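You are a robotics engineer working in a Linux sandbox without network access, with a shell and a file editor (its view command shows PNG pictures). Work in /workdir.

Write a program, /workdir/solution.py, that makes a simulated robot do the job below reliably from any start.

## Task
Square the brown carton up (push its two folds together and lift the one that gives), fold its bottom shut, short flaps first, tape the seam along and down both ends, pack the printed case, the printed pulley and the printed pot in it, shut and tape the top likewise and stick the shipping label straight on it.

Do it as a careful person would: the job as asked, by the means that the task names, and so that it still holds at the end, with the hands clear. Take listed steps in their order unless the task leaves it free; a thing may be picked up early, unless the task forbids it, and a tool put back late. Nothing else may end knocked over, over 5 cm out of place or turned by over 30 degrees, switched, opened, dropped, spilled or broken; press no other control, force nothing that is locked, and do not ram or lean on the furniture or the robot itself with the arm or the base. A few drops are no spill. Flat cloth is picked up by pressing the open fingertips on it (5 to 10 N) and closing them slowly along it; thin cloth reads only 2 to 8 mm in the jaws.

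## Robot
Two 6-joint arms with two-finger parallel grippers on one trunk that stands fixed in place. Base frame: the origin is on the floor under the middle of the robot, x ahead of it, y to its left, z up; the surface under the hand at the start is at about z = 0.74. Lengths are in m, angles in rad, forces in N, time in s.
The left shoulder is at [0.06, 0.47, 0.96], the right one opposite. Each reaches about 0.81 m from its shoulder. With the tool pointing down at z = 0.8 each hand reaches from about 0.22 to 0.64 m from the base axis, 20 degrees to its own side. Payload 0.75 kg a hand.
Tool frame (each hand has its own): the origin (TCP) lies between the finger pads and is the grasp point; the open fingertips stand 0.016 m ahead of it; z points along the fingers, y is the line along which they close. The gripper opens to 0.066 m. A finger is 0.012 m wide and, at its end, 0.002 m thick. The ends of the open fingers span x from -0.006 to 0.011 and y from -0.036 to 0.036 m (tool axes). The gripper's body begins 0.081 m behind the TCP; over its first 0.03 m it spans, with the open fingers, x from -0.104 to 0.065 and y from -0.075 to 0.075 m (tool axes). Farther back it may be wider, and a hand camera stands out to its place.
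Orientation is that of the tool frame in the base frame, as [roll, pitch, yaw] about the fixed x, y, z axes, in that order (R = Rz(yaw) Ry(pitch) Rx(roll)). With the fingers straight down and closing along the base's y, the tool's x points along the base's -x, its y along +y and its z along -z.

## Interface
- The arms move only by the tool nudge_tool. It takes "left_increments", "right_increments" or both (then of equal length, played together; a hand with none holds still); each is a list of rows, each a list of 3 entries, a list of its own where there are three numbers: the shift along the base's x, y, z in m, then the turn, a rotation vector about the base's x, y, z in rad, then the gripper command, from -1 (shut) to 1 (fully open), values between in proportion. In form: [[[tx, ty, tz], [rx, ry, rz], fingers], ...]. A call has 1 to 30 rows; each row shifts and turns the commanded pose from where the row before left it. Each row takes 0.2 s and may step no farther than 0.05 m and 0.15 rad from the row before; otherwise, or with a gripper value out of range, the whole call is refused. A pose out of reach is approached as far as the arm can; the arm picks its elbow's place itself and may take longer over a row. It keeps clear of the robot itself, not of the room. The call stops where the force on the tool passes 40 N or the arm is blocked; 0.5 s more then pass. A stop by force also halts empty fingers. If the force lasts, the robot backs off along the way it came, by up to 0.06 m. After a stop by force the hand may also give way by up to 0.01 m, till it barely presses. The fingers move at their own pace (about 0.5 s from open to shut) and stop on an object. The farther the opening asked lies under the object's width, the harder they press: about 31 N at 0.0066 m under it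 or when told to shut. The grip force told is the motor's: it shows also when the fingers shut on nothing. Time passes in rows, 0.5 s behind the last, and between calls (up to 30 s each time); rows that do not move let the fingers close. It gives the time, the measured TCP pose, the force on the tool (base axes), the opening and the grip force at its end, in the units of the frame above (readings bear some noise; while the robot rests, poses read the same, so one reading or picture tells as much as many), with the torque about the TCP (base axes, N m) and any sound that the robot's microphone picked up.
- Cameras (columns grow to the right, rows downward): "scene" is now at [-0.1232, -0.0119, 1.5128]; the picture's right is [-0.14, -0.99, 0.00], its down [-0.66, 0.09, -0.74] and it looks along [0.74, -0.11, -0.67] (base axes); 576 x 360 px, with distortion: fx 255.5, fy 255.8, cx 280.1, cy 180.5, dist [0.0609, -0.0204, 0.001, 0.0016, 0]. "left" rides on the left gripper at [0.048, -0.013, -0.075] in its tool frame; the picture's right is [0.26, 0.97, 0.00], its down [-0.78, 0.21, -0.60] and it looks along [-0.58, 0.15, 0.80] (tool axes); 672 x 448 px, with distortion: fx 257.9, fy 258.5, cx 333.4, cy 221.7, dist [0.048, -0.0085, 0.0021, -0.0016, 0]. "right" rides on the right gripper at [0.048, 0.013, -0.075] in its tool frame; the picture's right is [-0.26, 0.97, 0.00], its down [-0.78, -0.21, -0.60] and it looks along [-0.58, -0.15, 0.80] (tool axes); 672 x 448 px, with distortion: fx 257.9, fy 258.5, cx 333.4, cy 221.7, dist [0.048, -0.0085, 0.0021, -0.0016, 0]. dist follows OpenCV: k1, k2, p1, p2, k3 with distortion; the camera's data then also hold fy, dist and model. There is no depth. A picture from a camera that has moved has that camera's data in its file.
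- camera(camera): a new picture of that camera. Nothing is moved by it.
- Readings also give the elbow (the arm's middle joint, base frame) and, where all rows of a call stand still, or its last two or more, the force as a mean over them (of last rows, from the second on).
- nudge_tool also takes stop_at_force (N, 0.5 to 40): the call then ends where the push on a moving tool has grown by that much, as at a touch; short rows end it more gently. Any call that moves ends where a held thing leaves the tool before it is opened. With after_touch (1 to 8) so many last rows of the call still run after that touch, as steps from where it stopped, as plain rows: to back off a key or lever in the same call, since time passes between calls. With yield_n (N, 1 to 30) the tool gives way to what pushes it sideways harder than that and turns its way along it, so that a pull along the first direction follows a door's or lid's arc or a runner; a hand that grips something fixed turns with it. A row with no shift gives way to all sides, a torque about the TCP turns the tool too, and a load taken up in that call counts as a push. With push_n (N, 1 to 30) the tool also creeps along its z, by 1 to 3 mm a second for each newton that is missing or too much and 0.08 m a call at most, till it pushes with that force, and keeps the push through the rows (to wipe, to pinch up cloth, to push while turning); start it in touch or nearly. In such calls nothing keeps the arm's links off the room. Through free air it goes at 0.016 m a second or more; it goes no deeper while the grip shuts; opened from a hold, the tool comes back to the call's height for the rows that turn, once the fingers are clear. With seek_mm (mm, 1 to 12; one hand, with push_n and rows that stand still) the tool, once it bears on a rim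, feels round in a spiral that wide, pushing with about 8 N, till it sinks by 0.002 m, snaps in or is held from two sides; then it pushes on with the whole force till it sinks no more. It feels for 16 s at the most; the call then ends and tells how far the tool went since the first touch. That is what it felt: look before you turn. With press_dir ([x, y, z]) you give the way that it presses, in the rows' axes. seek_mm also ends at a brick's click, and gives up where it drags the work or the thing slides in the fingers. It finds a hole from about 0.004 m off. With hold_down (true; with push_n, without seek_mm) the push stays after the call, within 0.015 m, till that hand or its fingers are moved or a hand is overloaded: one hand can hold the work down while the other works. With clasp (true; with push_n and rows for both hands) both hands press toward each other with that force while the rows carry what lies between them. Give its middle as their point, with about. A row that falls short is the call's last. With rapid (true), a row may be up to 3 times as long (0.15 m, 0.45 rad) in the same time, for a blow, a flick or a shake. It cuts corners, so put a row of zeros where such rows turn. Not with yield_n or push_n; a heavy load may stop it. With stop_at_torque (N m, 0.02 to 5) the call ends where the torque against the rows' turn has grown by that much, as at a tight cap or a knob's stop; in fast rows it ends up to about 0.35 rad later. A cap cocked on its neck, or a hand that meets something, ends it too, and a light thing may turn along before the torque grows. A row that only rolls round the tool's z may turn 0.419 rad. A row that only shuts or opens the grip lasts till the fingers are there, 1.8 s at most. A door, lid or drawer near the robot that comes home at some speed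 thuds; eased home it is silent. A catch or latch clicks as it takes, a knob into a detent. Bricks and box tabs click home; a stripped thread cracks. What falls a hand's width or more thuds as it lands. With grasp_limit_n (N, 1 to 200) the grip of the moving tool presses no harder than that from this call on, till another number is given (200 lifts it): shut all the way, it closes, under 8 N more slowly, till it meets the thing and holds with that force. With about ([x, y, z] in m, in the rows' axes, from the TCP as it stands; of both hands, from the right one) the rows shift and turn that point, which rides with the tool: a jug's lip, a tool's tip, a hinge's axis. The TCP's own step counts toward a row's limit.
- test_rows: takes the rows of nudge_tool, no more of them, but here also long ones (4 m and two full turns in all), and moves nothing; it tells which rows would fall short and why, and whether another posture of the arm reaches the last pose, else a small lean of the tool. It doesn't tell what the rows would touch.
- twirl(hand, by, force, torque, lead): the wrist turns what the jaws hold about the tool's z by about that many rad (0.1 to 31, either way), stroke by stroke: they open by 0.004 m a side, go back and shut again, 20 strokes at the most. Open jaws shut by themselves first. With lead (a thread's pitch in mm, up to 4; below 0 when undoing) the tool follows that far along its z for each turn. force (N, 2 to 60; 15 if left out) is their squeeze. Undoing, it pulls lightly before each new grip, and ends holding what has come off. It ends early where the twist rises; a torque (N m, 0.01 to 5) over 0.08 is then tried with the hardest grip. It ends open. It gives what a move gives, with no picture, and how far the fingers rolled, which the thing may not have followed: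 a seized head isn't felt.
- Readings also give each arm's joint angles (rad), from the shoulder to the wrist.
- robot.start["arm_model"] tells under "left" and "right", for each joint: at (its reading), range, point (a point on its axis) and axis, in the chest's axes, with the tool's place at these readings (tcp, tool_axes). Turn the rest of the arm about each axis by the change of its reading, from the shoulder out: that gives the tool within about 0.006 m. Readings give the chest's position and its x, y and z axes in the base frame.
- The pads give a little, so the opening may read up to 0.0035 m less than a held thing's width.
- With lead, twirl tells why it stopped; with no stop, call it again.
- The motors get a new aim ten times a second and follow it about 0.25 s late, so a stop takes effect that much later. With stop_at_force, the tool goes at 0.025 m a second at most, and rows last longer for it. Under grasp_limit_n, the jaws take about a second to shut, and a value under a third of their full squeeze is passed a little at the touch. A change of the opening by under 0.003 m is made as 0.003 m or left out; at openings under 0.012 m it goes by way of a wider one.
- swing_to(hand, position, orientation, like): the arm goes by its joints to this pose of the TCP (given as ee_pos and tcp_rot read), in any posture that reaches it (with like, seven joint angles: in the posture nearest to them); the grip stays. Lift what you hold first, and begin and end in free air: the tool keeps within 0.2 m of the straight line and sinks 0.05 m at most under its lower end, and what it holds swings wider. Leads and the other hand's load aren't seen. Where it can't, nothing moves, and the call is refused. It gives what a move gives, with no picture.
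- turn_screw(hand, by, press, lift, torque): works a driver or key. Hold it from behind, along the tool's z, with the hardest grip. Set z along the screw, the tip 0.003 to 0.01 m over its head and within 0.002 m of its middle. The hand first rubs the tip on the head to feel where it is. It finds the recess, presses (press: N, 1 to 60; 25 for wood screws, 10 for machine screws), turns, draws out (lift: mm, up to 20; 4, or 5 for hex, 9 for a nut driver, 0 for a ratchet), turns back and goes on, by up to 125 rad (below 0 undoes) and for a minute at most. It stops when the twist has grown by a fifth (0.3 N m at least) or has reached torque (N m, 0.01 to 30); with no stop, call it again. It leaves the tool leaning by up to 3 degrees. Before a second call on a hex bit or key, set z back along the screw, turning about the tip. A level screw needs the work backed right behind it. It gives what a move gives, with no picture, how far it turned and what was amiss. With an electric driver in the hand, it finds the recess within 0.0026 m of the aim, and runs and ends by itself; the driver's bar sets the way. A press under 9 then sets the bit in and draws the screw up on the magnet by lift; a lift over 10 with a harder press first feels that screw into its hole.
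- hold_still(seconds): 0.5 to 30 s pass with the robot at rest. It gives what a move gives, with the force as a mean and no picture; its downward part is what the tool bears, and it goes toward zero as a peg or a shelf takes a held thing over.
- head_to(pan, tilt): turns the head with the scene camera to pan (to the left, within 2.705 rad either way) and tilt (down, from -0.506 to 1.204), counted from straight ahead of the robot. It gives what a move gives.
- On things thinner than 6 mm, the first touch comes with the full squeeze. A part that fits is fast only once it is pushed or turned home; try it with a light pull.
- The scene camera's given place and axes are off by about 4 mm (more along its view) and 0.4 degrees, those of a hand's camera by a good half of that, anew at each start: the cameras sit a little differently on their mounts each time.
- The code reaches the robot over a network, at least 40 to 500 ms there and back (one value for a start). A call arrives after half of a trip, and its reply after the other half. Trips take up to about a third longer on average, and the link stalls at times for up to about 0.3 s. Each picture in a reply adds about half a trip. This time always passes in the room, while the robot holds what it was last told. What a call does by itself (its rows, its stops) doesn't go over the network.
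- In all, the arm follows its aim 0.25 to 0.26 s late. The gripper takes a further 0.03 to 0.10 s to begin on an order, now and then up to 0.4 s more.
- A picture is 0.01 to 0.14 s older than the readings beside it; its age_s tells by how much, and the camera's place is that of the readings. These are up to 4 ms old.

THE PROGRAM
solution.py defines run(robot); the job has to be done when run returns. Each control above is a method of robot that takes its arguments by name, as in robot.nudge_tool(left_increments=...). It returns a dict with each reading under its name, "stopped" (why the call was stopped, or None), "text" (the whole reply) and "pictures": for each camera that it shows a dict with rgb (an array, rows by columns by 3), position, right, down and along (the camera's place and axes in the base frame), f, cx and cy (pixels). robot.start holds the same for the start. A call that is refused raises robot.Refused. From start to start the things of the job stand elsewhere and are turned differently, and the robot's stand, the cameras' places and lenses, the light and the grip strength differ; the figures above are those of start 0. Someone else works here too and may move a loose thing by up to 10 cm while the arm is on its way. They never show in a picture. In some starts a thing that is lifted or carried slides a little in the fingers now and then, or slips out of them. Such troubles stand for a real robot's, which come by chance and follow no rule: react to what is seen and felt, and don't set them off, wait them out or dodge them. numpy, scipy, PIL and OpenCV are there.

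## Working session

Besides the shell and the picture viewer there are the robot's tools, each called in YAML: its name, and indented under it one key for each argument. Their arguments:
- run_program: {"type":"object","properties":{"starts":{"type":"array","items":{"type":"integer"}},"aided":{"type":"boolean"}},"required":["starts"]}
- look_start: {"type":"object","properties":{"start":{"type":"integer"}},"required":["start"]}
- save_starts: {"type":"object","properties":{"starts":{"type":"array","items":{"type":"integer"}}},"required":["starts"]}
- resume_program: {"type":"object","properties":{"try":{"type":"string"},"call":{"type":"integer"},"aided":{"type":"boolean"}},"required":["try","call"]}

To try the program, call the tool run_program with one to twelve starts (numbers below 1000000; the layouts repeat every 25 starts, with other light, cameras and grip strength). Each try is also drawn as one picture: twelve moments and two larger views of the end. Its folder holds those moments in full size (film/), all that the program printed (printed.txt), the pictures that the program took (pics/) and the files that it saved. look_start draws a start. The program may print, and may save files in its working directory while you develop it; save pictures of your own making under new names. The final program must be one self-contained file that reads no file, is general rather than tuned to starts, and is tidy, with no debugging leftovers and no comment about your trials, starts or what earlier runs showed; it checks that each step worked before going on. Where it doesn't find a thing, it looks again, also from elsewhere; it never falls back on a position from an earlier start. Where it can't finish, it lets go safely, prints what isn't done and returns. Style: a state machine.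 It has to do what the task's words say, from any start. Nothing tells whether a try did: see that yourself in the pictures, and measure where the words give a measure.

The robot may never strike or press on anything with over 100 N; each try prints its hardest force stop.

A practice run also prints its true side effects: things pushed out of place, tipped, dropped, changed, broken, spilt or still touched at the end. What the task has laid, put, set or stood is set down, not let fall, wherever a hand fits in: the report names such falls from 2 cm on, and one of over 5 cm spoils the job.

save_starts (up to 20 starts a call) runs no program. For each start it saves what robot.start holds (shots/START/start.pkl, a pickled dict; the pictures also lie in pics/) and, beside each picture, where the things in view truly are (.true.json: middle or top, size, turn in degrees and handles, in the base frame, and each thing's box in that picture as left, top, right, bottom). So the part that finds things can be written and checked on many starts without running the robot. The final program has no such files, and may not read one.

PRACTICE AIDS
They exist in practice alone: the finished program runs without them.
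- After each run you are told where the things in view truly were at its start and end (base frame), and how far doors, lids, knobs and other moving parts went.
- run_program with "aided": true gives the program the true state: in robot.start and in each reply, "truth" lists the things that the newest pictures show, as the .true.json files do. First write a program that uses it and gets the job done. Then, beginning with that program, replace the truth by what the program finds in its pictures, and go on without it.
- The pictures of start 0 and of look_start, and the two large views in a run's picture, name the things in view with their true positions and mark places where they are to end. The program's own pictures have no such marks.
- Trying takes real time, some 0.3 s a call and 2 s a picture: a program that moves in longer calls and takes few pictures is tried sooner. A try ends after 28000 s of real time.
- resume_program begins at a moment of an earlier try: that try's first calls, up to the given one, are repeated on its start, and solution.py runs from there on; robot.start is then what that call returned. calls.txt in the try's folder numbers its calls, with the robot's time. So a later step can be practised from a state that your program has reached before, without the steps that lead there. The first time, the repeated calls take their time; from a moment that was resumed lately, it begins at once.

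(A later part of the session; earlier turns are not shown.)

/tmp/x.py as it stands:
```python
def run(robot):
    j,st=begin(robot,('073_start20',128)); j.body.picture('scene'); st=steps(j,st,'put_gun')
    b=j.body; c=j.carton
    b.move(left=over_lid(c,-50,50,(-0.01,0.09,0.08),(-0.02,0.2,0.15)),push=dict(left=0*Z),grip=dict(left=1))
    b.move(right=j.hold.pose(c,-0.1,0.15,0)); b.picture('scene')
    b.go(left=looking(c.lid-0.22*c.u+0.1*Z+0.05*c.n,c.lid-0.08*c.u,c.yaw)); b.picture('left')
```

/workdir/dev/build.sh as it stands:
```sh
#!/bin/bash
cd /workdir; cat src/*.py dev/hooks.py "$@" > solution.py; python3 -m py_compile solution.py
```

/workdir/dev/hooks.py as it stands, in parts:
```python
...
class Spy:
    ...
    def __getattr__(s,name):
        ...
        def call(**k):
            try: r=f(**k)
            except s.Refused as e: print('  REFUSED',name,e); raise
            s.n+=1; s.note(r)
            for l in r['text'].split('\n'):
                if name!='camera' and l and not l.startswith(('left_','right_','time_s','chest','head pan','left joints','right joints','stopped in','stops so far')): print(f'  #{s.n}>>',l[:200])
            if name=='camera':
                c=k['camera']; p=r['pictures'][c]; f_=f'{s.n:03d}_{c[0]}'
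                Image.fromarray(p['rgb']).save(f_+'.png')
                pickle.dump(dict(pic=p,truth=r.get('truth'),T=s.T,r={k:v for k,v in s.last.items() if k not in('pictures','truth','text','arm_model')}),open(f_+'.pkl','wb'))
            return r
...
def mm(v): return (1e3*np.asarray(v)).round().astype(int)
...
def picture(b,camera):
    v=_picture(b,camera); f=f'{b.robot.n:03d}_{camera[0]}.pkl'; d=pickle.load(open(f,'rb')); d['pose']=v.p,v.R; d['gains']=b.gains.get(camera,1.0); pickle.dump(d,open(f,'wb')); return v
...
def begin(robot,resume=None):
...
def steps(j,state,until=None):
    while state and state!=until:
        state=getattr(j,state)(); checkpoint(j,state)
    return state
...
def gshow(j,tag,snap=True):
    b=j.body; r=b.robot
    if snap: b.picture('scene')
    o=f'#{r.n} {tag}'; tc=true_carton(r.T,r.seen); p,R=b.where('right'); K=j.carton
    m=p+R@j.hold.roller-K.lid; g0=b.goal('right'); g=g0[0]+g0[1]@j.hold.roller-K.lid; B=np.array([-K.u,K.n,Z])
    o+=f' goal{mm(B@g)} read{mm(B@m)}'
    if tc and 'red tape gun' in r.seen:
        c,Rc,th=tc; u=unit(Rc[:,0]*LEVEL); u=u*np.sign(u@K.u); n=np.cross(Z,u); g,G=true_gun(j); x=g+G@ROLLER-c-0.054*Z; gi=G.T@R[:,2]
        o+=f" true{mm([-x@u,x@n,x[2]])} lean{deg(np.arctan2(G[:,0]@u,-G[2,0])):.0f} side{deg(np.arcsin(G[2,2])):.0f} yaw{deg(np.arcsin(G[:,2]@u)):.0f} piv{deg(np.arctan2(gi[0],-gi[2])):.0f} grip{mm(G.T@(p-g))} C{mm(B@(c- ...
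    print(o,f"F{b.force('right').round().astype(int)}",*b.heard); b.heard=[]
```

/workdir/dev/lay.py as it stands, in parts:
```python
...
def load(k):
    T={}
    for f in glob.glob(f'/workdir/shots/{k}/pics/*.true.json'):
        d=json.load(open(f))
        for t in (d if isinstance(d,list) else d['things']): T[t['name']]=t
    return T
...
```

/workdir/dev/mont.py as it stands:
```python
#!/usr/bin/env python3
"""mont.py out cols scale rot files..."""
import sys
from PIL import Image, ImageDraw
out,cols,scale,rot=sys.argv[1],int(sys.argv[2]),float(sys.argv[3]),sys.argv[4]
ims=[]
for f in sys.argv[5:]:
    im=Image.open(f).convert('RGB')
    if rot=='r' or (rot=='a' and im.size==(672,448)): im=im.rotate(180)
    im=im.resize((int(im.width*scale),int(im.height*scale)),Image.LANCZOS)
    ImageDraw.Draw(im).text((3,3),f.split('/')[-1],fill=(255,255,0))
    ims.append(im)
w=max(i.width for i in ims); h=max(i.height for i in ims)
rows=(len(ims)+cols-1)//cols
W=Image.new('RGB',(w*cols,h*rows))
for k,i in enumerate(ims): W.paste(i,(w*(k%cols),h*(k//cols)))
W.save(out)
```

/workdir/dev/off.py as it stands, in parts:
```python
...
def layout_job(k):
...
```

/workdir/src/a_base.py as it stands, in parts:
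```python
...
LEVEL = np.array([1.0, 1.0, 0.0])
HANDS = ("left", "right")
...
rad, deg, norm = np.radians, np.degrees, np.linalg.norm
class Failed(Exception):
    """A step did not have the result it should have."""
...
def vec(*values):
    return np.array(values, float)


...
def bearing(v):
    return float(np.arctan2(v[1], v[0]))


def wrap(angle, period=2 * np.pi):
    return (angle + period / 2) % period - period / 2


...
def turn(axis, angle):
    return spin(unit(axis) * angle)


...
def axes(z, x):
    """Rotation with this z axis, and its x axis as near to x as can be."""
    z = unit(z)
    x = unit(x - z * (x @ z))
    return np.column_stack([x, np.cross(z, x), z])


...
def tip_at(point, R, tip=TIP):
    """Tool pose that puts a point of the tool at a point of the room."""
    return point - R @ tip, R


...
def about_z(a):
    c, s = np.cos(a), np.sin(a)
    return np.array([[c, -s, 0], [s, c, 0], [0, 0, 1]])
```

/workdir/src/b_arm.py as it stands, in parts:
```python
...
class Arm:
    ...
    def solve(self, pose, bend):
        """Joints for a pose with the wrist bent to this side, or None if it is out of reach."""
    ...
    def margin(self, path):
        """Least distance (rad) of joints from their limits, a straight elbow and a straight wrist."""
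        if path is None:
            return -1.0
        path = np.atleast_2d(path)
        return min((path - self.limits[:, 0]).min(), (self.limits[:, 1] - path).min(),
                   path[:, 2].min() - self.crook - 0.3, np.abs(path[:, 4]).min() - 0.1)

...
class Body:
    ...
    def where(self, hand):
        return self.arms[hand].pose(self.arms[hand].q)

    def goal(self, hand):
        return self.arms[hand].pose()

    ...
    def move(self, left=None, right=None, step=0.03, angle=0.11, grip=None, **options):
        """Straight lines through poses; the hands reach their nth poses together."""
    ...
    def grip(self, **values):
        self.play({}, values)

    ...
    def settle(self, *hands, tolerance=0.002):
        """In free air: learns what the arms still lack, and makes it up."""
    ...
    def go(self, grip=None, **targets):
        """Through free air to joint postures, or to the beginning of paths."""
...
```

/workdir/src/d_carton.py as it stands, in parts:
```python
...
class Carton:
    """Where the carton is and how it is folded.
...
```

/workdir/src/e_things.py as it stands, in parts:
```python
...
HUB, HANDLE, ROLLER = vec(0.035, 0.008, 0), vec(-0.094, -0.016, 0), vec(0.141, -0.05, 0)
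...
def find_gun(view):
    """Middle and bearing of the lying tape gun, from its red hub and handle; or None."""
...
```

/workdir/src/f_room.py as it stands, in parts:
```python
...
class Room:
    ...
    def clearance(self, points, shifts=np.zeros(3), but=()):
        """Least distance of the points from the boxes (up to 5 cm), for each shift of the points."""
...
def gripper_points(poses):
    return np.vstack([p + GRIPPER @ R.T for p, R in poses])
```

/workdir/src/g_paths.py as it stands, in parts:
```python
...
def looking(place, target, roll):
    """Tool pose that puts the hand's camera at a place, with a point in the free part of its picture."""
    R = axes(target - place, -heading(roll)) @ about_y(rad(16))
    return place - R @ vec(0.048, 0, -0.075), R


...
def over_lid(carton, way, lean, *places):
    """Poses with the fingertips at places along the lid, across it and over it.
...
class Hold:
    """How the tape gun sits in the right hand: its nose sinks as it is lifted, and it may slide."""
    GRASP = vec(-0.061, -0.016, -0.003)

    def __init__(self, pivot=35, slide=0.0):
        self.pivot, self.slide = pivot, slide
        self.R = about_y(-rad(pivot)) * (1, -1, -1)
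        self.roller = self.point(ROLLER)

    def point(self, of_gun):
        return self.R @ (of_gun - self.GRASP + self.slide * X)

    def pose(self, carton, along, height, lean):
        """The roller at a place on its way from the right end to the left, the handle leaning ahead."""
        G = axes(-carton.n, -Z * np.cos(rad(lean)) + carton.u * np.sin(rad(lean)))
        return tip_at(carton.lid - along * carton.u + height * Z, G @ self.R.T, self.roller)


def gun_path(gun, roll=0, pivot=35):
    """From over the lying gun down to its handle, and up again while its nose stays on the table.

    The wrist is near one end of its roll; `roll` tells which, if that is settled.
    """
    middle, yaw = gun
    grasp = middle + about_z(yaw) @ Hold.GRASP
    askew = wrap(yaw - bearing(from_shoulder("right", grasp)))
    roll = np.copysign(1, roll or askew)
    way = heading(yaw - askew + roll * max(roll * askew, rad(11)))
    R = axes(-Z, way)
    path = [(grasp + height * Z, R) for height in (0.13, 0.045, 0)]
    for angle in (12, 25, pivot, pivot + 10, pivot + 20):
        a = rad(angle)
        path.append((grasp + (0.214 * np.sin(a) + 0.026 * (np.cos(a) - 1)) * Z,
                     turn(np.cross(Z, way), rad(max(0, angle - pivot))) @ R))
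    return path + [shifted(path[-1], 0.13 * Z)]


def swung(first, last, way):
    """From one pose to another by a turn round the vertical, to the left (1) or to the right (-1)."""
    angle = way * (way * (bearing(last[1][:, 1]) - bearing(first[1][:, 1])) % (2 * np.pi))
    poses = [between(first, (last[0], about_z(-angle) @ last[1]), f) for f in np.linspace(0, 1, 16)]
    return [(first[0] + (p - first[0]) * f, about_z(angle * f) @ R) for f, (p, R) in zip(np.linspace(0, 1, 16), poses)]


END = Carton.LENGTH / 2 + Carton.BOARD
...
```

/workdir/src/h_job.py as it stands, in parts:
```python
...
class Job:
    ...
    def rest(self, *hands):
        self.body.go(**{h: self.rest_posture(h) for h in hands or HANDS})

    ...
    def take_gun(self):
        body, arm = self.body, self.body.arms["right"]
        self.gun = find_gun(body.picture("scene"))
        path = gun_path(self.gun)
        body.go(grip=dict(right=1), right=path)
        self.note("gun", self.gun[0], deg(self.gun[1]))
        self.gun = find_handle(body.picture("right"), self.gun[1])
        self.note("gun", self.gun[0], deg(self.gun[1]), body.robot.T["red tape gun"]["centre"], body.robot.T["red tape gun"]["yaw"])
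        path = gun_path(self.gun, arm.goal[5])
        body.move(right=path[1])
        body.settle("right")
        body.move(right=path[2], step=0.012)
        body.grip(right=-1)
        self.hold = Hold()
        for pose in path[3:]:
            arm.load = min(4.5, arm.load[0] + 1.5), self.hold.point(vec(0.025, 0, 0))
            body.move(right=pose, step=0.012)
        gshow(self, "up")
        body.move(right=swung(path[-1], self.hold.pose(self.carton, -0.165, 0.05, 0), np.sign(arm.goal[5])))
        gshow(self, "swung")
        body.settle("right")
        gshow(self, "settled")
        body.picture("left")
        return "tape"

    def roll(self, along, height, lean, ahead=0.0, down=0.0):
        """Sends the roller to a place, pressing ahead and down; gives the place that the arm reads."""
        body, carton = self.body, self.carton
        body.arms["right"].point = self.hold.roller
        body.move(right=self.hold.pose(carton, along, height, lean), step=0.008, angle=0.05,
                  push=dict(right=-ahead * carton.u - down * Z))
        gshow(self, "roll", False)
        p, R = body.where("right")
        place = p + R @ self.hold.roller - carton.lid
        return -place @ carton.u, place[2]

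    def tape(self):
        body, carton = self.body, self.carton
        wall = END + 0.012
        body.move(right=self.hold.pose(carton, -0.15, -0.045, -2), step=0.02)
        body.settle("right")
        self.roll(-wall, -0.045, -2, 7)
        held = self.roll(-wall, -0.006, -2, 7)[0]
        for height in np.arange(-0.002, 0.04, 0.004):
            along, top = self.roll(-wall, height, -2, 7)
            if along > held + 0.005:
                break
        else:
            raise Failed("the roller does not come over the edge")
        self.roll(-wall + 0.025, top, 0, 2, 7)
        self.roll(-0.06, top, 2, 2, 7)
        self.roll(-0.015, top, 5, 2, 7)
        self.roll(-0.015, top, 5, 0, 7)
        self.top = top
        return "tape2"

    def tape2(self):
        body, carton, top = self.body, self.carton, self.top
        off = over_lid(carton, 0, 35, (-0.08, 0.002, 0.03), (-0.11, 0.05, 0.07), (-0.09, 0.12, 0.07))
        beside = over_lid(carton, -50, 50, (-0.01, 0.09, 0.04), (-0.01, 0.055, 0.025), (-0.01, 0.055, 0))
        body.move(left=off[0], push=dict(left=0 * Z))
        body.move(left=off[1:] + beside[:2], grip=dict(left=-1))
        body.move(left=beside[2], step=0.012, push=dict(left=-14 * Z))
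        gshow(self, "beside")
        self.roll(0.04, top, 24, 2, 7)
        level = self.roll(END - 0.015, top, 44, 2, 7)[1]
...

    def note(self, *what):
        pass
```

resume_program:
  try: "runs/073_start20"
  call: 128
  aided: true

```text
start 20: the program ran to its end; ended at 279 s after 39 calls; force stops 0; side effects: pc gun is still touched; picture: runs/075_start20/film.png
truly, at the start (base frame, m): brown carton middle [0.434, -0.011, 0.742], turned -108.0 degrees; printed case middle [0.376, 0.247, 0.763], turned -36.0 degrees; brown carton inside top [0.392, 0.003, 0.818], turned -108.0 degrees; printed pulley middle [0.439, 0.317, 0.764], turned -42.0 degrees; printed pot middle [0.502, 0.388, 0.769], turned -42.0 degrees; shipping label middle [0.613, -0.273, 0.815], turned -68.0 degrees; red tape gun middle [0.444, -0.451, 0.769], turned 0.0 degrees; parts board middle [0.439, 0.317, 0.744], turned -42.0 degrees; brown carton left bottom flap middle [0.364, 0.049, 0.748], turned to 0.0 degrees (shut 90.0, open 0.0); brown carton front bottom flap middle [0.35, 0.016, 0.742], turned to 0.0 degrees (shut 90.0, open 0.0); brown carton left wall middle [0.445, 0.022, 0.748], turned to 2.0 degrees (shut 90.0, open 0.0); brown carton left top flap middle [0.526, -0.004, 0.748], turned to 0.0 degrees (shut 90.0, open 0.0); brown carton front top flap middle [0.519, -0.038, 0.742], turned to 0.0 degrees (shut 90.0, open 0.0); brown carton back bottom flap middle [0.304, -0.126, 0.751], turned to 0.0 degrees (shut 90.0, open 0.0)
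truly, at the end (base frame, m): brown carton middle [0.34, -0.125, 0.866], turned -41.0 degrees; printed case middle [0.376, 0.247, 0.763], turned -36.0 degrees; brown carton inside top [0.391, -0.068, 0.911], turned -41.0 degrees; printed pulley middle [0.439, 0.317, 0.764], turned -42.0 degrees; printed pot middle [0.502, 0.388, 0.769], turned -42.0 degrees; shipping label middle [0.613, -0.273, 0.815], turned -68.0 degrees; red tape gun middle [0.494, -0.18, 1.204], turned 127.0 degrees; brown carton left bottom flap middle [0.337, -0.022, 0.91], turned to 94.5 degrees (shut 90.0, open 0.0); brown carton left wall middle [0.309, 0.005, 0.866], turned to 87.8 degrees (shut 90.0, open 0.0); brown carton back bottom flap middle [0.421, -0.042, 0.917], turned to 90.4 degrees (shut 90.0, open 0.0); brown carton front bottom flap middle [0.366, -0.097, 0.917], turned to 90.4 degrees (shut 90.0, open 0.0); brown carton back wall middle [0.446, -0.014, 0.866], turned to 92.2 degrees (shut 90.0, open 0.0); brown carton left top flap middle [0.309, 0.005, 0.782], turned to -0.0 degrees (shut 90.0, open 0.0); brown carton back top flap middle [0.445, -0.015, 0.778], turned to 2.0 degrees (shut 90.0, open 0.0); brown carton front top flap middle [0.341, -0.125, 0.778], turned to 1.1 degrees (shut 90.0, open 0.0); brown carton right wall middle [0.477, -0.143, 0.866], turned to 87.8 degrees (shut 90.0, open 0.0)
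truly, parts that move: brown carton left bottom flap turns from 90 (shut) to 0 (open) degrees: 0 at the start, 0 to 95.7 on the way, 94.5 at the end; brown carton front bottom flap turns from 90 (shut) to 0 (open) degrees: 0 at the start, 0 to 90.5 on the way, 90.4 at the end; brown carton left wall turns from 90 (shut) to 0 (open) degrees: 2 at the start, 2 to 87.8 on the way, 87.8 at the end; brown carton left top flap turns from 90 (shut) to 0 (open) degrees: 0 at the start, 0 to 0 on the way, -0 at the end; brown carton front top flap turns from 90 (shut) to 0 (open) degrees: 0 at the start, 0 to 1.9 on the way, 1.1 at the end; brown carton back bottom flap turns from 90 (shut) to 0 (open) degrees: 0 at the start, 0 to 90.4 on the way, 90.4 at the end; brown carton back wall turns from 90 (shut) to 0 (open) degrees: 92.2 at the start, 92.2 to 92.2 on the way, 92.2 at the end; brown carton right bottom flap turns from 90 (shut) to 0 (open) degrees: 93.1 at the start, 93.1 to 93.1 on the way, 93.1 at the end
   -4] true[-129   -5  -12] lean8 side-1 yaw2 piv39 grip[-65  -9  -8] C[6 2]y1 F[14  4  0]
  #141>> heard: rip
#141 roll goal[-60   0  14] read[-87 -10  -5] true[-129  -17  -10] lean18 side3 yaw7 piv36 grip[-65  -9  -7] C[6 2]y1 F[18  3  0] rip
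#142 roll goal[-15   0  14] read[-17  -4  14] true[-67 -28  12] lean19 side6 yaw9 piv32 grip[-65  -9  -8] C[6 3]y1 F[3 0 2]
#143 roll goal[-15   0  14] read[-21  -4  14] true[-66 -29  12] lean18 side6 yaw9 piv32 grip[-65 -10  -9] C[6 3]y1 F[5 4 6]
== #143 t=238 tape2
#147 beside goal[-15   0  14] read[-22  -4  14] true[-63 -28  11] lean17 side5 yaw7 piv32 grip[-66 -10  -9] C[6 3]y1 F[4 4 4]
  #148>> heard: snap
#148 roll goal[40  0 14] read[48 -4  7] true[ 16 -31  13] lean31 side7 yaw3 piv32 grip[-64 -11 -11] C[6 3]y1 F[ -1 -11  -4] snap
#149 roll goal[98  0 14] read[110  -6   2] true[ 85 -25  11] lean48 side5 yaw1 piv34 grip[-64 -13 -13] C[6 3]y1 F[  1 -14  -4]
#150 roll goal[104   0  14] read[114  -6   2] true[ 89 -25  12] lean49 side5 yaw1 piv34 grip[-64 -12 -13] C[6 3]y1 F[  2 -14  -5]
#151 roll goal[107   0  14] read[118  -6   2] true[ 93 -25  12] lean49 side5 yaw1 piv34 grip[-64 -13 -13] C[6 3]y1 F[  1 -14  -4]
#152 roll goal[112   0  14] read[121  -6   3] true[ 96 -24  12] lean49 side5 yaw1 piv34 grip[-65 -12 -13] C[6 3]y1 F[  2 -14  -4]
#153 roll goal[116   0  14] read[126  -5   2] true[102 -22  12] lean48 side4 yaw0 piv34 grip[-63 -13 -13] C[6 3]y1 F[  2 -15  -5]
#154 roll goal[119   0  14] read[130  -5   3] true[104 -22  12] lean49 side4 yaw0 piv34 grip[-65 -13 -14] C[6 3]y1 F[  2 -15  -5]
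#155 roll goal[124   0  14] read[133  -5   2] true[109 -21  12] lean49 side4 yaw1 piv35 grip[-63 -13 -14] C[6 3]y1 F[  2 -14  -4]
#156 roll goal[128   0  14] read[141  -8  -6] true[134 -19 -10] lean42 side1 yaw-2 piv35 grip[-64 -13 -15] C[6 3]y1 F[  2 -16  -8]
#157 roll goal[126   0   2] read[117  -3  -4] true[123 -14 -19] lean40 side-0 yaw-3 piv35 grip[-67 -13 -15] C[6 3]y1 F[-3 11 -1]
#158 roll goal[126   0 -16] read[108   0  -8] true[123 -13 -30] lean39 side-1 yaw-4 piv34 grip[-67 -13 -15] C[6 3]y1 F[-5 10  4]
#159 roll goal[126   0 -46] read[108  12 -10] true[124 -12 -31] lean41 side-2 yaw-6 piv30 grip[-66 -13 -14] C[6 3]y1 F[-10  16  16]
#160 roll goal[133   0 -46] read[128   2 -39] true[130 -20 -49] lean43 side0 yaw-5 piv32 grip[-65 -13 -16] C[6 3]y1 F[  2 -15  -7]
#162 off goal[150   0  90] read[146   2  84] true[151 -21  77] lean28 side2 yaw-5 piv32 grip[-65 -14 -15] C[6 3]y1 F[  1  -4 -11]
== #162 t=268 put_gun
```

```bash
cd /workdir; head -12 runs/075_start20/printed.txt | cut -c1-170; python3 dev/mont.py /tmp/m.png 2 1 2 runs/075_start20/165_s.png runs/075_start20/167_l.png; ls runs/075_start20/*.png
```

```text
  #134>> heard: rip
#134 roll goal[-126    0  -45] read[-107    1  -46] true[-129    3  -56] lean2 side-3 yaw1 piv38 grip[-66  -8  -7] C[6 2]y1 F[17  0 -4] rip
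  #135>> heard: rip
#135 roll goal[-126    0   -6] read[-105    0  -10] true[-131    4  -21] lean3 side-3 yaw0 piv39 grip[-66  -8  -7] C[6 2]y1 F[  7  -2 -11] rip
#136 roll goal[-125    0   -2] read[-105    1   -5] true[-129    3  -15] lean3 side-3 yaw3 piv39 grip[-65  -7  -7] C[6 2]y1 F[  6  -2 -11]
#137 roll goal[-126    0    2] read[-105    0   -1] true[-129    3  -11] lean3 side-3 yaw2 piv39 grip[-66  -8  -7] C[6 2]y1 F[  5  -3 -12]
#138 roll goal[-126    0    6] read[-105    1    4] true[-129    3   -6] lean3 side-3 yaw3 piv39 grip[-66  -8  -7] C[6 2]y1 F[ 6 -2 -9]
  #139>> heard: rip
#139 roll goal[-125    0   10] read[-98   3  14] true[-122    7    4] lean1 side-4 yaw1 piv39 grip[-66  -9  -8] C[6 2]y1 F[ 4 -2 -8] rip
#140 roll goal[-100    0   14] read[-103   -8   -4] true[-129   -5  -12] lean8 side-1 yaw2 piv39 grip[-65  -9  -8] C[6 2]y1 F[14  4  0]
  #141>> heard: rip
#141 roll goal[-60   0  14] read[-87 -10  -5] true[-129  -17  -10] lean18 side3 yaw7 piv36 grip[-65  -9  -7] C[6 2]y1 F[18  3  0] rip
runs/075_start20/129_s.png
runs/075_start20/147_s.png
runs/075_start20/162_s.png
runs/075_start20/165_s.png
runs/075_start20/167_l.png
runs/075_start20/film.png
```

View /tmp/m.png

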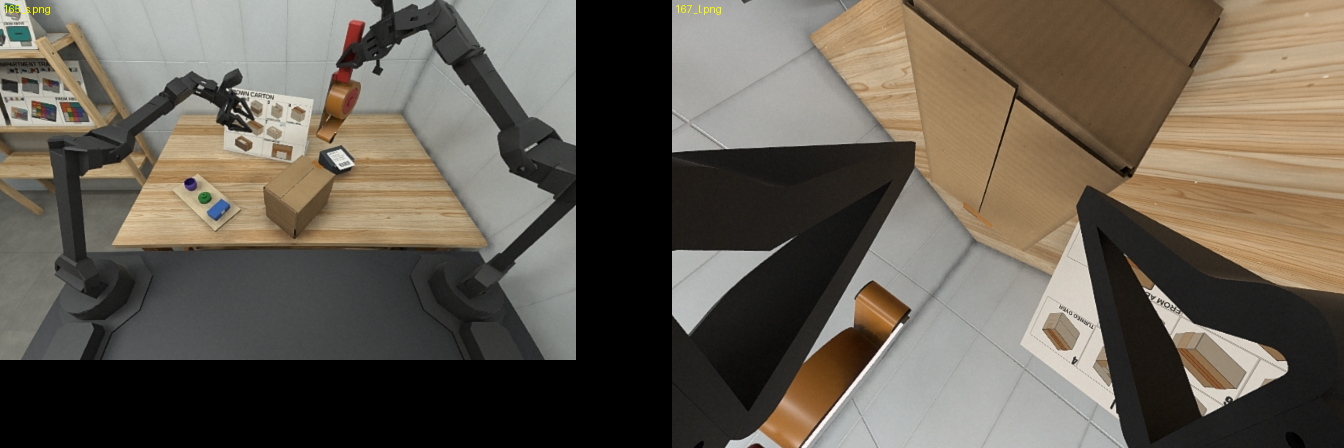

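```bash
cd /workdir; python3 - <<'E'
p='src/g_paths.py'; s=open(p).read()
i=s.index('    def pose(self, carton, along, height, lean):'); k=s.index('def gun_path')
s=s[:i]+'''    def pose(self, carton, along, height, lean, force=np.zeros(3)):
        """The roller at a place on its way from the right end to the left, the handle leaning ahead.

        The pads give, so the hand turns farther than the gun when the roller presses.
        """
        G = axes(-carton.n, -Z * np.cos(rad(lean)) + carton.u * np.sin(rad(lean)))
        p, R = tip_at(carton.lid - along * carton.u + height * Z, G @ self.R.T, self.roller)
        torque = np.cross(R @ self.roller, force) + np.cross(R @ self.middle, self.WEIGHT * Z)
        return p, turn(carton.n, self.GIVE * torque @ carton.n) @ R


'''+s[k:]
s=s.replace('''    GRASP = vec(-0.061, -0.016, -0.003)
''','''    GRASP = vec(-0.061, -0.016, -0.003)
    WEIGHT, GIVE = 4.5, 0.13                        # N, and rad for each N m about the roll's axis
''')
s=s.replace("        self.roller = self.point(ROLLER)\n","        self.roller, self.middle = self.point(ROLLER), self.point(0.025 * X)\n")
open(p,'w').write(s)
p='src/h_job.py'; s=open(p).read()
i=s.index('    def roll(self'); k=s.index('    def note(self, *what):')
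s=s[:i]+'''    def roll(self, along, height, lean, ahead=0.0, down=0.0):
        """Sends the roller to a place, pressing ahead and down; gives how far the arm is off its aim in both."""
        body, carton = self.body, self.carton
        body.arms["right"].point = self.hold.roller
        force = -ahead * carton.u - down * Z
        body.move(right=self.hold.pose(carton, along, height, lean, force), step=0.008, angle=0.05,
                  push=dict(right=force))
        (p, R), (q, S) = body.where("right"), body.goal("right")
        off = p - q + (R - S) @ self.hold.roller
        gshow(self, f"{mm([along,height])} off{mm([-off@carton.u,off@carton.n,off[2]])}", False)
        return -off @ carton.u, off[2]

    def tape(self):
        body, carton = self.body, self.carton
        wall = END + 0.012
        body.move(right=self.hold.pose(carton, -0.15, -0.045, -2), step=0.02)
        body.settle("right")
        self.roll(-wall, -0.045, -2, 4.5)
        held = self.roll(-wall, -0.006, -2, 4.5, -1.5)[0]
        for height in np.arange(-0.002, 0.04, 0.004):
            ahead, up = self.roll(-wall, height, -2, 4.5, -1.5)
            if ahead > held + 0.01:
                break
        else:
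            raise Failed("the roller does not come over the edge")
        top = height + up
        self.roll(-0.1, top, 0, 3.5, 2)
        self.roll(-0.085, top, 0, 3, 7)
        self.roll(-0.05, top, 2, 3, 7)
        self.roll(-0.015, top, 5, 3, 7)
        self.roll(-0.015, top, 5, 1, 7)
        self.top = top
        return "tape2"

    def tape2(self):
        body, carton, top = self.body, self.carton, self.top
        off = over_lid(carton, 0, 35, (-0.08, 0.002, 0.03), (-0.11, 0.05, 0.07), (-0.09, 0.12, 0.07))
        beside = over_lid(carton, -50, 50, (-0.01, 0.09, 0.04), (-0.01, 0.055, 0.025), (-0.01, 0.055, 0))
        body.move(left=off[0], push=dict(left=0 * Z))
        body.move(left=off[1:] + beside[:2], grip=dict(left=-1))
        body.move(left=beside[2], step=0.012, push=dict(left=-14 * Z))
        gshow(self, "beside")
        self.roll(0.04, top, 24, 3, 7)
        level = self.roll(END - 0.025, top, 47, 3, 7)[1]
        for along in np.arange(END - 0.02, END + 0.045, 0.004):
            if self.roll(along, top, 47, 3, 7)[1] < level - 0.004:
                break
        else:
            raise Failed("the roller does not go over the far edge")
        self.roll(END + 0.012, top - 0.02, 47, -4, 3)
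        self.roll(END + 0.012, top - 0.04, 47, -4.5, 2)
        self.roll(END + 0.012, top - 0.062, 47, -4.5, 2)
        self.roll(END + 0.02, top - 0.06, 47)
        body.move(right=[self.hold.pose(carton, 0.15, -0.05, 47), self.hold.pose(carton, 0.15, 0.09, 30)], step=0.015)
        gshow(self, "off")
        return "put_gun"

'''+s[k:]
s=s.replace("arm.load = min(4.5, arm.load[0] + 1.5), self.hold.point(vec(0.025, 0, 0))","arm.load = min(Hold.WEIGHT, arm.load[0] + 1.5), self.hold.middle")
open(p,'w').write(s)
p='dev/hooks.py'; s=open(p).read()
s=s.replace("    o+=f' goal{mm(B@g)} read{mm(B@m)}'\n","    if snap: o+=f' goal{mm(B@g)} read{mm(B@m)}'\n")
s=s.replace(""" grip{mm(G.T@(p-g))} C{mm(B@(c-K.centre))[:2]}y{deg(wrap(bearing(u)-K.yaw)):.0f}\"""",""" g{mm(G.T@(p-g))}\"+(f\" C{mm(B@(c-K.centre))[:2]}y{deg(wrap(bearing(u)-K.yaw)):.0f}\" if snap else '')""")
s=s.replace("if name!='camera' and l and not l.startswith(('left_',","if name!='camera' and l and not l.startswith(('heard: rip','left_',")
open(p,'w').write(s)
E
sed -i "s/j.body.picture('scene'); st=/j.hold=Hold(); j.body.picture('scene'); st=/; s/b.move(right=j.hold.pose(c,-0.1,0.15,0)); b.picture('scene')/b.move(right=j.hold.pose(c,-0.165,0.08,0)); gshow(j,'back')/" /tmp/x.py; dev/build.sh /tmp/x.py
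```

```text
(no output)
```

resume_program:
  try: "runs/073_start20"
  call: 128
  aided: true

```text
start 20: the program ran to its end; ended at 277 s after 36 calls; force stops 0; side effects: pc gun is still touched; picture: runs/076_start20/film.png
truly, at the start (base frame, m): brown carton middle [0.434, -0.011, 0.742], turned -108.0 degrees; printed case middle [0.376, 0.247, 0.763], turned -36.0 degrees; brown carton inside top [0.392, 0.003, 0.818], turned -108.0 degrees; printed pulley middle [0.439, 0.317, 0.764], turned -42.0 degrees; printed pot middle [0.502, 0.388, 0.769], turned -42.0 degrees; shipping label middle [0.613, -0.273, 0.815], turned -68.0 degrees; red tape gun middle [0.444, -0.451, 0.769], turned 0.0 degrees; parts board middle [0.439, 0.317, 0.744], turned -42.0 degrees; brown carton left bottom flap middle [0.364, 0.049, 0.748], turned to 0.0 degrees (shut 90.0, open 0.0); brown carton front bottom flap middle [0.35, 0.016, 0.742], turned to 0.0 degrees (shut 90.0, open 0.0); brown carton left wall middle [0.445, 0.022, 0.748], turned to 2.0 degrees (shut 90.0, open 0.0); brown carton left top flap middle [0.526, -0.004, 0.748], turned to 0.0 degrees (shut 90.0, open 0.0); brown carton front top flap middle [0.519, -0.038, 0.742], turned to 0.0 degrees (shut 90.0, open 0.0); brown carton back bottom flap middle [0.304, -0.126, 0.751], turned to 0.0 degrees (shut 90.0, open 0.0)
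truly, at the end (base frame, m): brown carton middle [0.34, -0.125, 0.866], turned -41.0 degrees; printed case middle [0.376, 0.247, 0.763], turned -36.0 degrees; brown carton inside top [0.391, -0.068, 0.911], turned -41.0 degrees; printed pulley middle [0.439, 0.317, 0.764], turned -42.0 degrees; printed pot middle [0.502, 0.388, 0.769], turned -42.0 degrees; shipping label middle [0.613, -0.273, 0.815], turned -68.0 degrees; red tape gun middle [0.551, -0.22, 1.131], turned 53.0 degrees; brown carton left bottom flap middle [0.337, -0.021, 0.91], turned to 95.1 degrees (shut 90.0, open 0.0); brown carton left wall middle [0.31, 0.005, 0.866], turned to 87.8 degrees (shut 90.0, open 0.0); brown carton back bottom flap middle [0.421, -0.042, 0.917], turned to 90.4 degrees (shut 90.0, open 0.0); brown carton front bottom flap middle [0.366, -0.096, 0.917], turned to 90.5 degrees (shut 90.0, open 0.0); brown carton back wall middle [0.446, -0.014, 0.866], turned to 92.2 degrees (shut 90.0, open 0.0); brown carton left top flap middle [0.31, 0.005, 0.782], turned to -0.0 degrees (shut 90.0, open 0.0); brown carton back top flap middle [0.445, -0.015, 0.778], turned to 1.9 degrees (shut 90.0, open 0.0); brown carton front top flap middle [0.341, -0.124, 0.778], turned to 1.2 degrees (shut 90.0, open 0.0); parts board middle [0.439, 0.317, 0.744], turned -42.0 degrees
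truly, parts that move: brown carton left bottom flap turns from 90 (shut) to 0 (open) degrees: 0 at the start, 0 to 95.7 on the way, 95.1 at the end; brown carton front bottom flap turns from 90 (shut) to 0 (open) degrees: 0 at the start, 0 to 90.5 on the way, 90.5 at the end; brown carton left wall turns from 90 (shut) to 0 (open) degrees: 2 at the start, 2 to 87.8 on the way, 87.8 at the end; brown carton left top flap turns from 90 (shut) to 0 (open) degrees: 0 at the start, 0 to 0 on the way, -0 at the end; brown carton front top flap turns from 90 (shut) to 0 (open) degrees: 0 at the start, 0 to 1.9 on the way, 1.2 at the end; brown carton back bottom flap turns from 90 (shut) to 0 (open) degrees: 0 at the start, 0 to 90.4 on the way, 90.4 at the end; brown carton back wall turns from 90 (shut) to 0 (open) degrees: 92.2 at the start, 92.2 to 92.2 on the way, 92.2 at the end; brown carton right bottom flap turns from 90 (shut) to 0 (open) degrees: 93.1 at the start, 93.1 to 93.1 on the way, 93.1 at the end
7  -8  -7] F[  6  -2 -12] rip
#134 [-126   -2] off[ 0  2 -3] true[-130    0  -13] lean-0 side-3 yaw4 piv37 g[-67  -7  -7] F[  6  -3 -12]
#135 [-126    2] off[ 1  2 -4] true[-128    2   -9] lean-0 side-3 yaw2 piv37 g[-67  -8  -7] F[  8  -2 -12]
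#136 [-126    6] off[7 3 5] true[-122    6    4] lean-2 side-4 yaw-1 piv38 g[-66  -8  -7] F[ 5 -2 -8] rip
#137 [-126   10] off[26  5 10] true[-78  -2  16] lean-12 side-3 yaw4 piv37 g[-70  -9  -8] F[ 0  2 -9]
#138 [-100   20] off[19 -1 -4] true[-68   0  10] lean-7 side-2 yaw-1 piv38 g[-68 -10  -8] F[12  5  0]
#139 [-85  20] off[14 -2 -3] true[-66  -5  10] lean-4 side-2 yaw2 piv37 g[-68  -9  -8] F[10  5  6] rip
#140 [-50  20] off[13 -3 -4] true[-31  -4  10] lean-2 side-2 yaw1 piv38 g[-66 -10  -9] F[10  6  6] rip
#141 [-15  20] off[12 -2 -3] true[ 5  1 10] lean1 side-3 yaw-1 piv38 g[-68 -10  -9] F[8 6 8] rip
#142 [-15  20] off[11 -2 -3] true[-4 -3 10] lean3 side-2 yaw1 piv38 g[-67  -9  -9] F[7 8 8] rip
== #142 t=238 tape2
#146 beside goal[-15   0  20] read[-7 -3 17] true[-8 -4 10] lean4 side-2 yaw1 piv37 g[-67 -10  -9] C[6 3]y1 F[4 5 4]
#147 [40 20] off[7 0 0] true[61 -1 10] lean18 side-2 yaw1 piv37 g[-65 -11 -11] F[-1 -9  2] rip rip
#148 [88 20] off[ 3  0 -2] true[90 -5 12] lean46 side0 yaw1 piv36 g[-62 -12 -11] F[  2 -13   2] rip
#149 [94 20] off[ 3  0 -3] true[95 -5 11] lean46 side1 yaw2 piv36 g[-61 -12 -12] F[  1 -14   2] rip
#150 [98 20] off[ 3 -1 -3] true[100  -4  11] lean46 side0 yaw2 piv37 g[-61 -13 -11] F[  2 -14   1]
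#151 [102  20] off[ 3 -1 -2] true[104  -6  12] lean46 side0 yaw1 piv36 g[-61 -12 -12] F[  2 -14   1]
#152 [106  20] off[ 4 -2 -3] true[109  -9  11] lean46 side1 yaw1 piv36 g[-61 -13 -11] F[  1 -13   1]
#153 [110  20] off[ 19  -8 -24] true[147 -14 -25] lean36 side1 yaw-1 piv36 g[-64 -12 -12] F[  1 -14  -7]
#154 [126   0] off[-3 -2 -8] true[125 -10 -17] lean43 side-1 yaw-4 piv35 g[-64 -14 -12] F[ -1 -10  -5] rip
#155 [126 -20] off[-5  0  0] true[124 -11 -31] lean44 side-2 yaw-6 piv33 g[-64 -13 -12] F[-5  6  3] rip snap
#156 [126 -42] off[-5 -1  1] true[126 -15 -54] lean44 side-2 yaw-7 piv32 g[-64 -14 -12] F[-5  7  1]
#157 [134 -40] off[-7  1  4] true[143 -14 -56] lean41 side-1 yaw-7 piv32 g[-65 -13 -13] F[  0 -12  -4]
#159 off goal[144   0  92] read[138   2  85] true[150  -2  71] lean28 side-1 yaw-1 piv36 g[-67 -13 -13] C[6 3]y1 F[  0   2 -10]
== #159 t=266 put_gun
#162 back goal[-167    0   80] read[-170    0   80] true[-168    1   69] lean0 side-4 yaw1 piv39 g[-71  -9  -7] C[6 4]y1 F[-11  -4 -12]
```

```bash
cd /workdir; head -4 runs/076_start20/printed.txt | cut -c1-150; python3 dev/mont.py /tmp/m.png 2 1 2 runs/076_start20/162_s.png runs/076_start20/164_l.png
```

```text
#132 [-126  -45] off[ 1 -2 -6] true[-128    1  -57] lean-1 side-3 yaw-0 piv38 g[-65  -8  -7] F[18  0 -3] rip
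#133 [-126   -6] off[ 1  1 -4] true[-128   -1  -17] lean-1 side-3 yaw5 piv38 g[-67  -8  -7] F[  6  -2 -12] rip
#134 [-126   -2] off[ 0  2 -3] true[-130    0  -13] lean-0 side-3 yaw4 piv37 g[-67  -7  -7] F[  6  -3 -12]
#135 [-126    2] off[ 1  2 -4] true[-128    2   -9] lean-0 side-3 yaw2 piv37 g[-67  -8  -7] F[  8  -2 -12]
```

View /tmp/m.png

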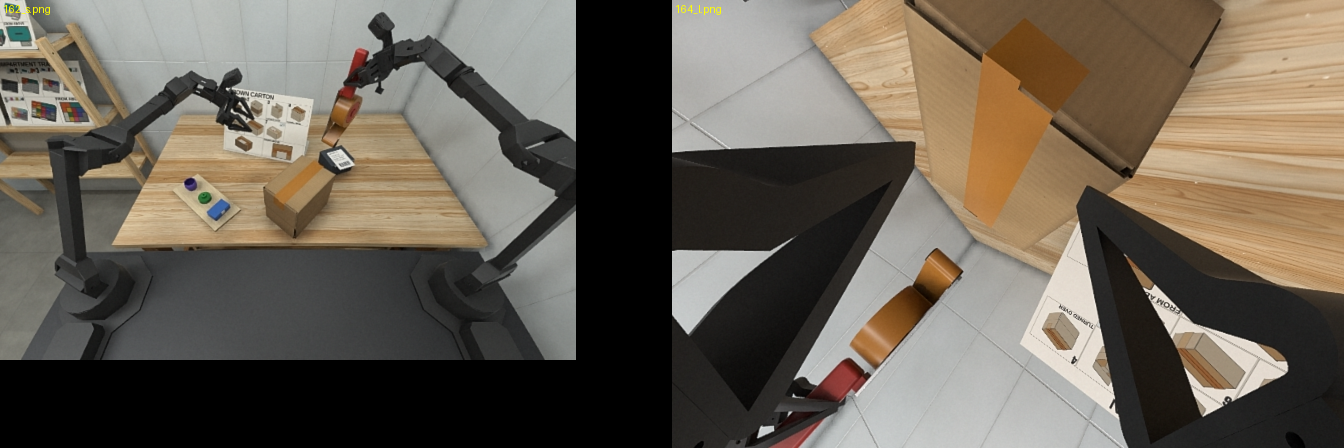

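```bash
cd /workdir; python3 - <<'E'
p='src/h_job.py'; s=open(p).read()
s=s.replace('''    def note(self, *what):''','''    def put_gun(self):
        body, arm, carton = self.body, self.body.arms["right"], self.carton
        body.move(left=over_lid(carton, -50, 50, (-0.01, 0.06, 0.03), (-0.03, 0.16, 0.12)), push=dict(left=0 * Z))
        self.rest("left")
        path = gun_path(self.gun, self.roll_side, self.hold.pivot)
        over = self.hold.pose(carton, -0.15, 0.09, 0)
        body.move(right=swung(over, path[-1], -self.roll_side))
        for pose in path[-2:1:-1]:
            body.move(right=pose, step=0.012)
            gshow(self, "down", False)
            arm.load = max(0, arm.load[0] - 1), self.hold.middle
        body.grip(right=1)
        body.move(right=path[1::-1])
        self.rest("right")
        self.note("gun", *find_gun(body.picture("scene")))
        return "turn_over"

    def note(self, *what):''')
s=s.replace('''        path = gun_path(self.gun, arm.goal[5])
''','''        self.roll_side = np.sign(arm.goal[5])
        path = gun_path(self.gun, self.roll_side)
''')
open(p,'w').write(s)
E
cat > /tmp/x.py <<'E'
def run(robot):
    j,st=begin(robot,('076_start20',159)); j.roll_side=1; st=steps(j,st,'turn_over')
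    b=j.body; c=j.carton
    b.go(right=looking(c.lid+0.2*c.u+0.06*Z-0.12*c.n,c.lid+0.11*c.u,c.yaw+rad(120))); b.picture('right')
E
dev/build.sh /tmp/x.py
cat > /tmp/t5.py <<'E'
exec(open('/workdir/dev/off.py').read())
j=layout_job(20); arms=j.body.arms
def clasp(c,Rc,axis,s,line,beta,half):
    """tool pose; Rc columns u v w; axis index; line = direction of fingertip line (world)"""
    out=s*Rc[:,axis]; m=np.cross(out,line); z=-out*np.cos(beta)+m*np.sin(beta)
    R=np.column_stack([np.cross(line,z),line,z])
    return tip_at(c+half*out,R)
# dynamic programme over beta for each hand
def best(hand,frames,axis,s,psi,half):
    arm=arms[hand]; res=[]
    other=[k for k in range(3) if k!=axis]
    B=rad(np.arange(-50,51,10))
    for bend in (1,-1):
        Q=[];M=[]
        for c,Rc in frames:
            line=Rc[:,other[0]]*np.cos(psi)+Rc[:,other[1]]*np.sin(psi)
            row=[];mr=[]
            for b in B:
                P=clasp(c,Rc,axis,s,line,b,half); q=arm.solve(P,bend)
                m=-1 if q is None else min(arm.margin(q),0.3)
                g=gripper_points([P]); m=min(m,(g[:,2].min()-0.75)*10,j.room.clearance(g,but=[k for k in j.room.boxes if k!='trunk'])*10)
                row.append(q if q is not None else np.zeros(6)); mr.append(m)
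            Q.append(np.array(row)); M.append(np.array(mr))
        V=M[0].copy(); path=[[i] for i in range(len(B))]
        for k in range(1,len(frames)):
            ok=(np.abs(Q[k][:,None]-Q[k-1][None]).max(2)<0.9)&(np.abs(B[:,None]-B[None])<0.2)
            T=np.where(ok,V[None]-0.001*np.abs(B[:,None]-B[None]),-9); i=T.argmax(1); V=np.minimum(T.max(1),M[k]-0.001*np.abs(B)); path=[path[a]+[n] for n,a in enumerate(i)]
        i=V.argmax(); res.append((V[i],bend,deg(B[path[i]]).round().astype(int)))
    return max(res,key=lambda r:r[0])
for name,axis,half,zc in (('w',2,0.0785,0.95),('u',0,0.1135,0.92)):
  for yaw in (-30,-40):
    for mid,dy in (((0.39,-0.07),0),((0.38,-0.03),15),((0.37,0.0),30)):
      for d in (1,-1):
        c0=Carton((0.39,-0.07),rad(yaw),-1); frames=[]
        for k in range(13):
            f=k/12; g=min(1,3*f,3-3*f); a=d*np.pi*f
            p=c0.centre+(vec(*mid,0)-c0.centre*LEVEL)*g; p[2]=np.interp(f,(0,0.1,0.7,1),(0.866,zc-0.02,zc,0.794))
            frames.append((p,about_z(rad(dy*g*(1 if axis==2 else -1)))@turn(c0.R[:,axis],a)@c0.R))
        o=[]
        for hand in HANDS:
            s=(1 if hand=='left' else -1)*(1 if axis==2 else -1)
            r=max(((best(hand,frames,axis,s,rad(psi),half),psi) for psi in range(0,360,30)),key=lambda r:r[0][0])
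            o.append(f'{r[0][0]:.2f} b{r[0][1]} psi{r[1]} {r[0][2][::3]}')
        print(name,yaw,mid,d,*o,flush=True)
E
OMP_NUM_THREADS=1 timeout 550 python3 /tmp/t5.py
```

```text
w -30 (0.39, -0.07) 1 0.21 b-1 psi150 [-20 -10   0  10  30] 0.27 b-1 psi30 [-10 -10 -10  10  40]
w -30 (0.39, -0.07) -1 0.21 b1 psi150 [-20 -20 -20  10  30] 0.27 b1 psi30 [-10   0   0  10  40]
w -30 (0.38, -0.03) 1 0.27 b-1 psi150 [-20 -10 -10  10  40] 0.27 b-1 psi30 [-10 -10 -10  10  40]
w -30 (0.38, -0.03) -1 0.27 b1 psi150 [-20 -10 -10  10  40] 0.27 b1 psi30 [-10   0   0  10  40]
w -30 (0.37, 0.0) 1 0.27 b-1 psi150 [-20 -10 -10  10  40] 0.27 b-1 psi30 [-10   0   0  10  40]
w -30 (0.37, 0.0) -1 0.27 b1 psi150 [-20 -10 -10  10  40] 0.27 b1 psi30 [-10   0   0  10  40]
w -40 (0.39, -0.07) 1 -1.00 b1 psi0 [0 0 0 0 0] 0.27 b-1 psi30 [-30 -20 -10  10  40]
w -40 (0.39, -0.07) -1 -1.00 b1 psi120 [0 0 0 0 0] 0.27 b-1 psi210 [ 10   0 -10 -40 -40]
w -40 (0.38, -0.03) 1 0.27 b-1 psi150 [-40 -20   0  20  50] 0.27 b-1 psi30 [-30 -20 -20  10  40]
w -40 (0.38, -0.03) -1 0.27 b1 psi150 [-40 -30 -10  20  50] 0.27 b-1 psi210 [ 10   0 -20 -40 -40]
w -40 (0.37, 0.0) 1 0.27 b-1 psi150 [-40 -30 -10  20  50] 0.27 b-1 psi30 [-30 -20 -10  10  40]
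w -40 (0.37, 0.0) -1 0.27 b1 psi150 [-40 -30 -10  20  50] 0.27 b1 psi30 [-30 -20 -20  10  40]
u -30 (0.39, -0.07) 1 0.07 b1 psi240 [-40 -30 -20  10  40] -1.00 b1 psi0 [0 0 0 0 0]
u -30 (0.39, -0.07) -1 0.05 b1 psi270 [-40 -30 -10  20  50] -1.00 b1 psi0 [0 0 0 0 0]
u -30 (0.38, -0.03) 1 0.07 b1 psi240 [-40 -30 -10  10  40] -0.02 b1 psi330 [ 50  20   0 -30 -40]
u -30 (0.38, -0.03) -1 0.08 b-1 psi210 [-50 -20   0  20  50] -0.02 b1 psi150 [-50 -30   0  10  40]
u -30 (0.37, 0.0) 1 -0.00 b1 psi240 [-40 -40 -30   0  30] 0.26 b1 psi120 [-50 -30   0  30  50]
u -30 (0.37, 0.0) -1 0.10 b-1 psi210 [-50 -20   0  20  50] 0.23 b1 psi300 [ 50  30   0 -30 -50]
u -40 (0.39, -0.07) 1 0.10 b-1 psi270 [-40 -10  10  10  40] -1.00 b1 psi0 [0 0 0 0 0]
u -40 (0.39, -0.07) -1 0.13 b-1 psi240 [-40 -40 -10   0  30] -1.00 b1 psi0 [0 0 0 0 0]
u -40 (0.38, -0.03) 1 0.14 b-1 psi270 [-50 -20   0  10  40] 0.21 b1 psi120 [-40 -30 -10  20  40]
u -40 (0.38, -0.03) -1 0.17 b-1 psi240 [-40 -40 -20   0  30] 0.22 b1 psi300 [ 40  20 -10 -40 -40]
u -40 (0.37, 0.0) 1 0.10 b1 psi210 [-50 -30   0  30  50] 0.25 b-1 psi300 [ 40  10  10 -20 -40]
u -40 (0.37, 0.0) -1 0.17 b-1 psi240 [-40 -40 -20   0  30] 0.27 b1 psi300 [ 40  10 -20 -50 -50]
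```

resume_program:
  try: "runs/076_start20"
  call: 159
  aided: true

```text
start 20: the program crashed; ended at 273 s after 2 calls; force stops 0; side effects: pc gun is still touched; picture: runs/077_start20/film.png
truly, at the start (base frame, m): brown carton middle [0.434, -0.011, 0.742], turned -108.0 degrees; printed case middle [0.376, 0.247, 0.763], turned -36.0 degrees; brown carton inside top [0.392, 0.003, 0.818], turned -108.0 degrees; printed pulley middle [0.439, 0.317, 0.764], turned -42.0 degrees; printed pot middle [0.502, 0.388, 0.769], turned -42.0 degrees; shipping label middle [0.613, -0.273, 0.815], turned -68.0 degrees; red tape gun middle [0.444, -0.451, 0.769], turned 0.0 degrees; parts board middle [0.439, 0.317, 0.744], turned -42.0 degrees; brown carton left bottom flap middle [0.364, 0.049, 0.748], turned to 0.0 degrees (shut 90.0, open 0.0); brown carton front bottom flap middle [0.35, 0.016, 0.742], turned to 0.0 degrees (shut 90.0, open 0.0); brown carton left wall middle [0.445, 0.022, 0.748], turned to 2.0 degrees (shut 90.0, open 0.0); brown carton left top flap middle [0.526, -0.004, 0.748], turned to 0.0 degrees (shut 90.0, open 0.0); brown carton front top flap middle [0.519, -0.038, 0.742], turned to 0.0 degrees (shut 90.0, open 0.0); brown carton back bottom flap middle [0.304, -0.126, 0.751], turned to 0.0 degrees (shut 90.0, open 0.0)
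truly, at the end (base frame, m): brown carton middle [0.34, -0.126, 0.866], turned -41.0 degrees; printed case middle [0.376, 0.247, 0.763], turned -36.0 degrees; brown carton inside top [0.391, -0.068, 0.911], turned -41.0 degrees; printed pulley middle [0.439, 0.317, 0.764], turned -42.0 degrees; printed pot middle [0.502, 0.388, 0.769], turned -42.0 degrees; shipping label middle [0.613, -0.273, 0.815], turned -68.0 degrees; red tape gun middle [0.262, 0.04, 1.143], turned -40.0 degrees; brown carton left bottom flap middle [0.337, -0.022, 0.91], turned to 95.1 degrees (shut 90.0, open 0.0); brown carton left wall middle [0.309, 0.004, 0.866], turned to 87.8 degrees (shut 90.0, open 0.0); brown carton front bottom flap middle [0.365, -0.097, 0.917], turned to 90.5 degrees (shut 90.0, open 0.0); brown carton back bottom flap middle [0.42, -0.043, 0.917], turned to 90.4 degrees (shut 90.0, open 0.0); brown carton back wall middle [0.446, -0.014, 0.866], turned to 92.2 degrees (shut 90.0, open 0.0); brown carton right bottom flap middle [0.449, -0.118, 0.911], turned to 93.1 degrees (shut 90.0, open 0.0); brown carton left top flap middle [0.309, 0.004, 0.782], turned to -0.0 degrees (shut 90.0, open 0.0)
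truly, parts that move: brown carton left bottom flap turns from 90 (shut) to 0 (open) degrees: 0 at the start, 0 to 95.7 on the way, 95.1 at the end; brown carton front bottom flap turns from 90 (shut) to 0 (open) degrees: 0 at the start, 0 to 90.5 on the way, 90.5 at the end; brown carton left wall turns from 90 (shut) to 0 (open) degrees: 2 at the start, 2 to 87.8 on the way, 87.8 at the end; brown carton left top flap turns from 90 (shut) to 0 (open) degrees: 0 at the start, 0 to 0 on the way, -0 at the end; brown carton front top flap turns from 90 (shut) to 0 (open) degrees: 0 at the start, 0 to 1.9 on the way, 1.4 at the end; brown carton back bottom flap turns from 90 (shut) to 0 (open) degrees: 0 at the start, 0 to 90.4 on the way, 90.4 at the end; brown carton back wall turns from 90 (shut) to 0 (open) degrees: 92.2 at the start, 92.2 to 92.2 on the way, 92.2 at the end; brown carton right bottom flap turns from 90 (shut) to 0 (open) degrees: 93.1 at the start, 93.1 to 93.1 on the way, 93.1 at the end
Traceback (most recent call last):
  File "solution.py", line 1530, in run
    j,st=begin(robot,('076_start20',159)); j.roll_side=1; st=steps(j,st,'turn_over')
                                                             ~~~~~^^^^^^^^^^^^^^^^^^
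  File "solution.py", line 1502, in steps
    state=getattr(j,state)(); checkpoint(j,state)
  File "solution.py", line 1398, in put_gun
    body.move(right=swung(over, path[-1], -self.roll_side))
    ~~~~~~~~~^^^^^^^^^^^^^^^^^^^^^^^^^^^^^^^^^^^^^^^^^^^^^^
  File "solution.py", line 289, in move
    raise Failed("the %s arm cannot follow its path" % h)
<run_path>.Failed: the right arm cannot follow its path
```

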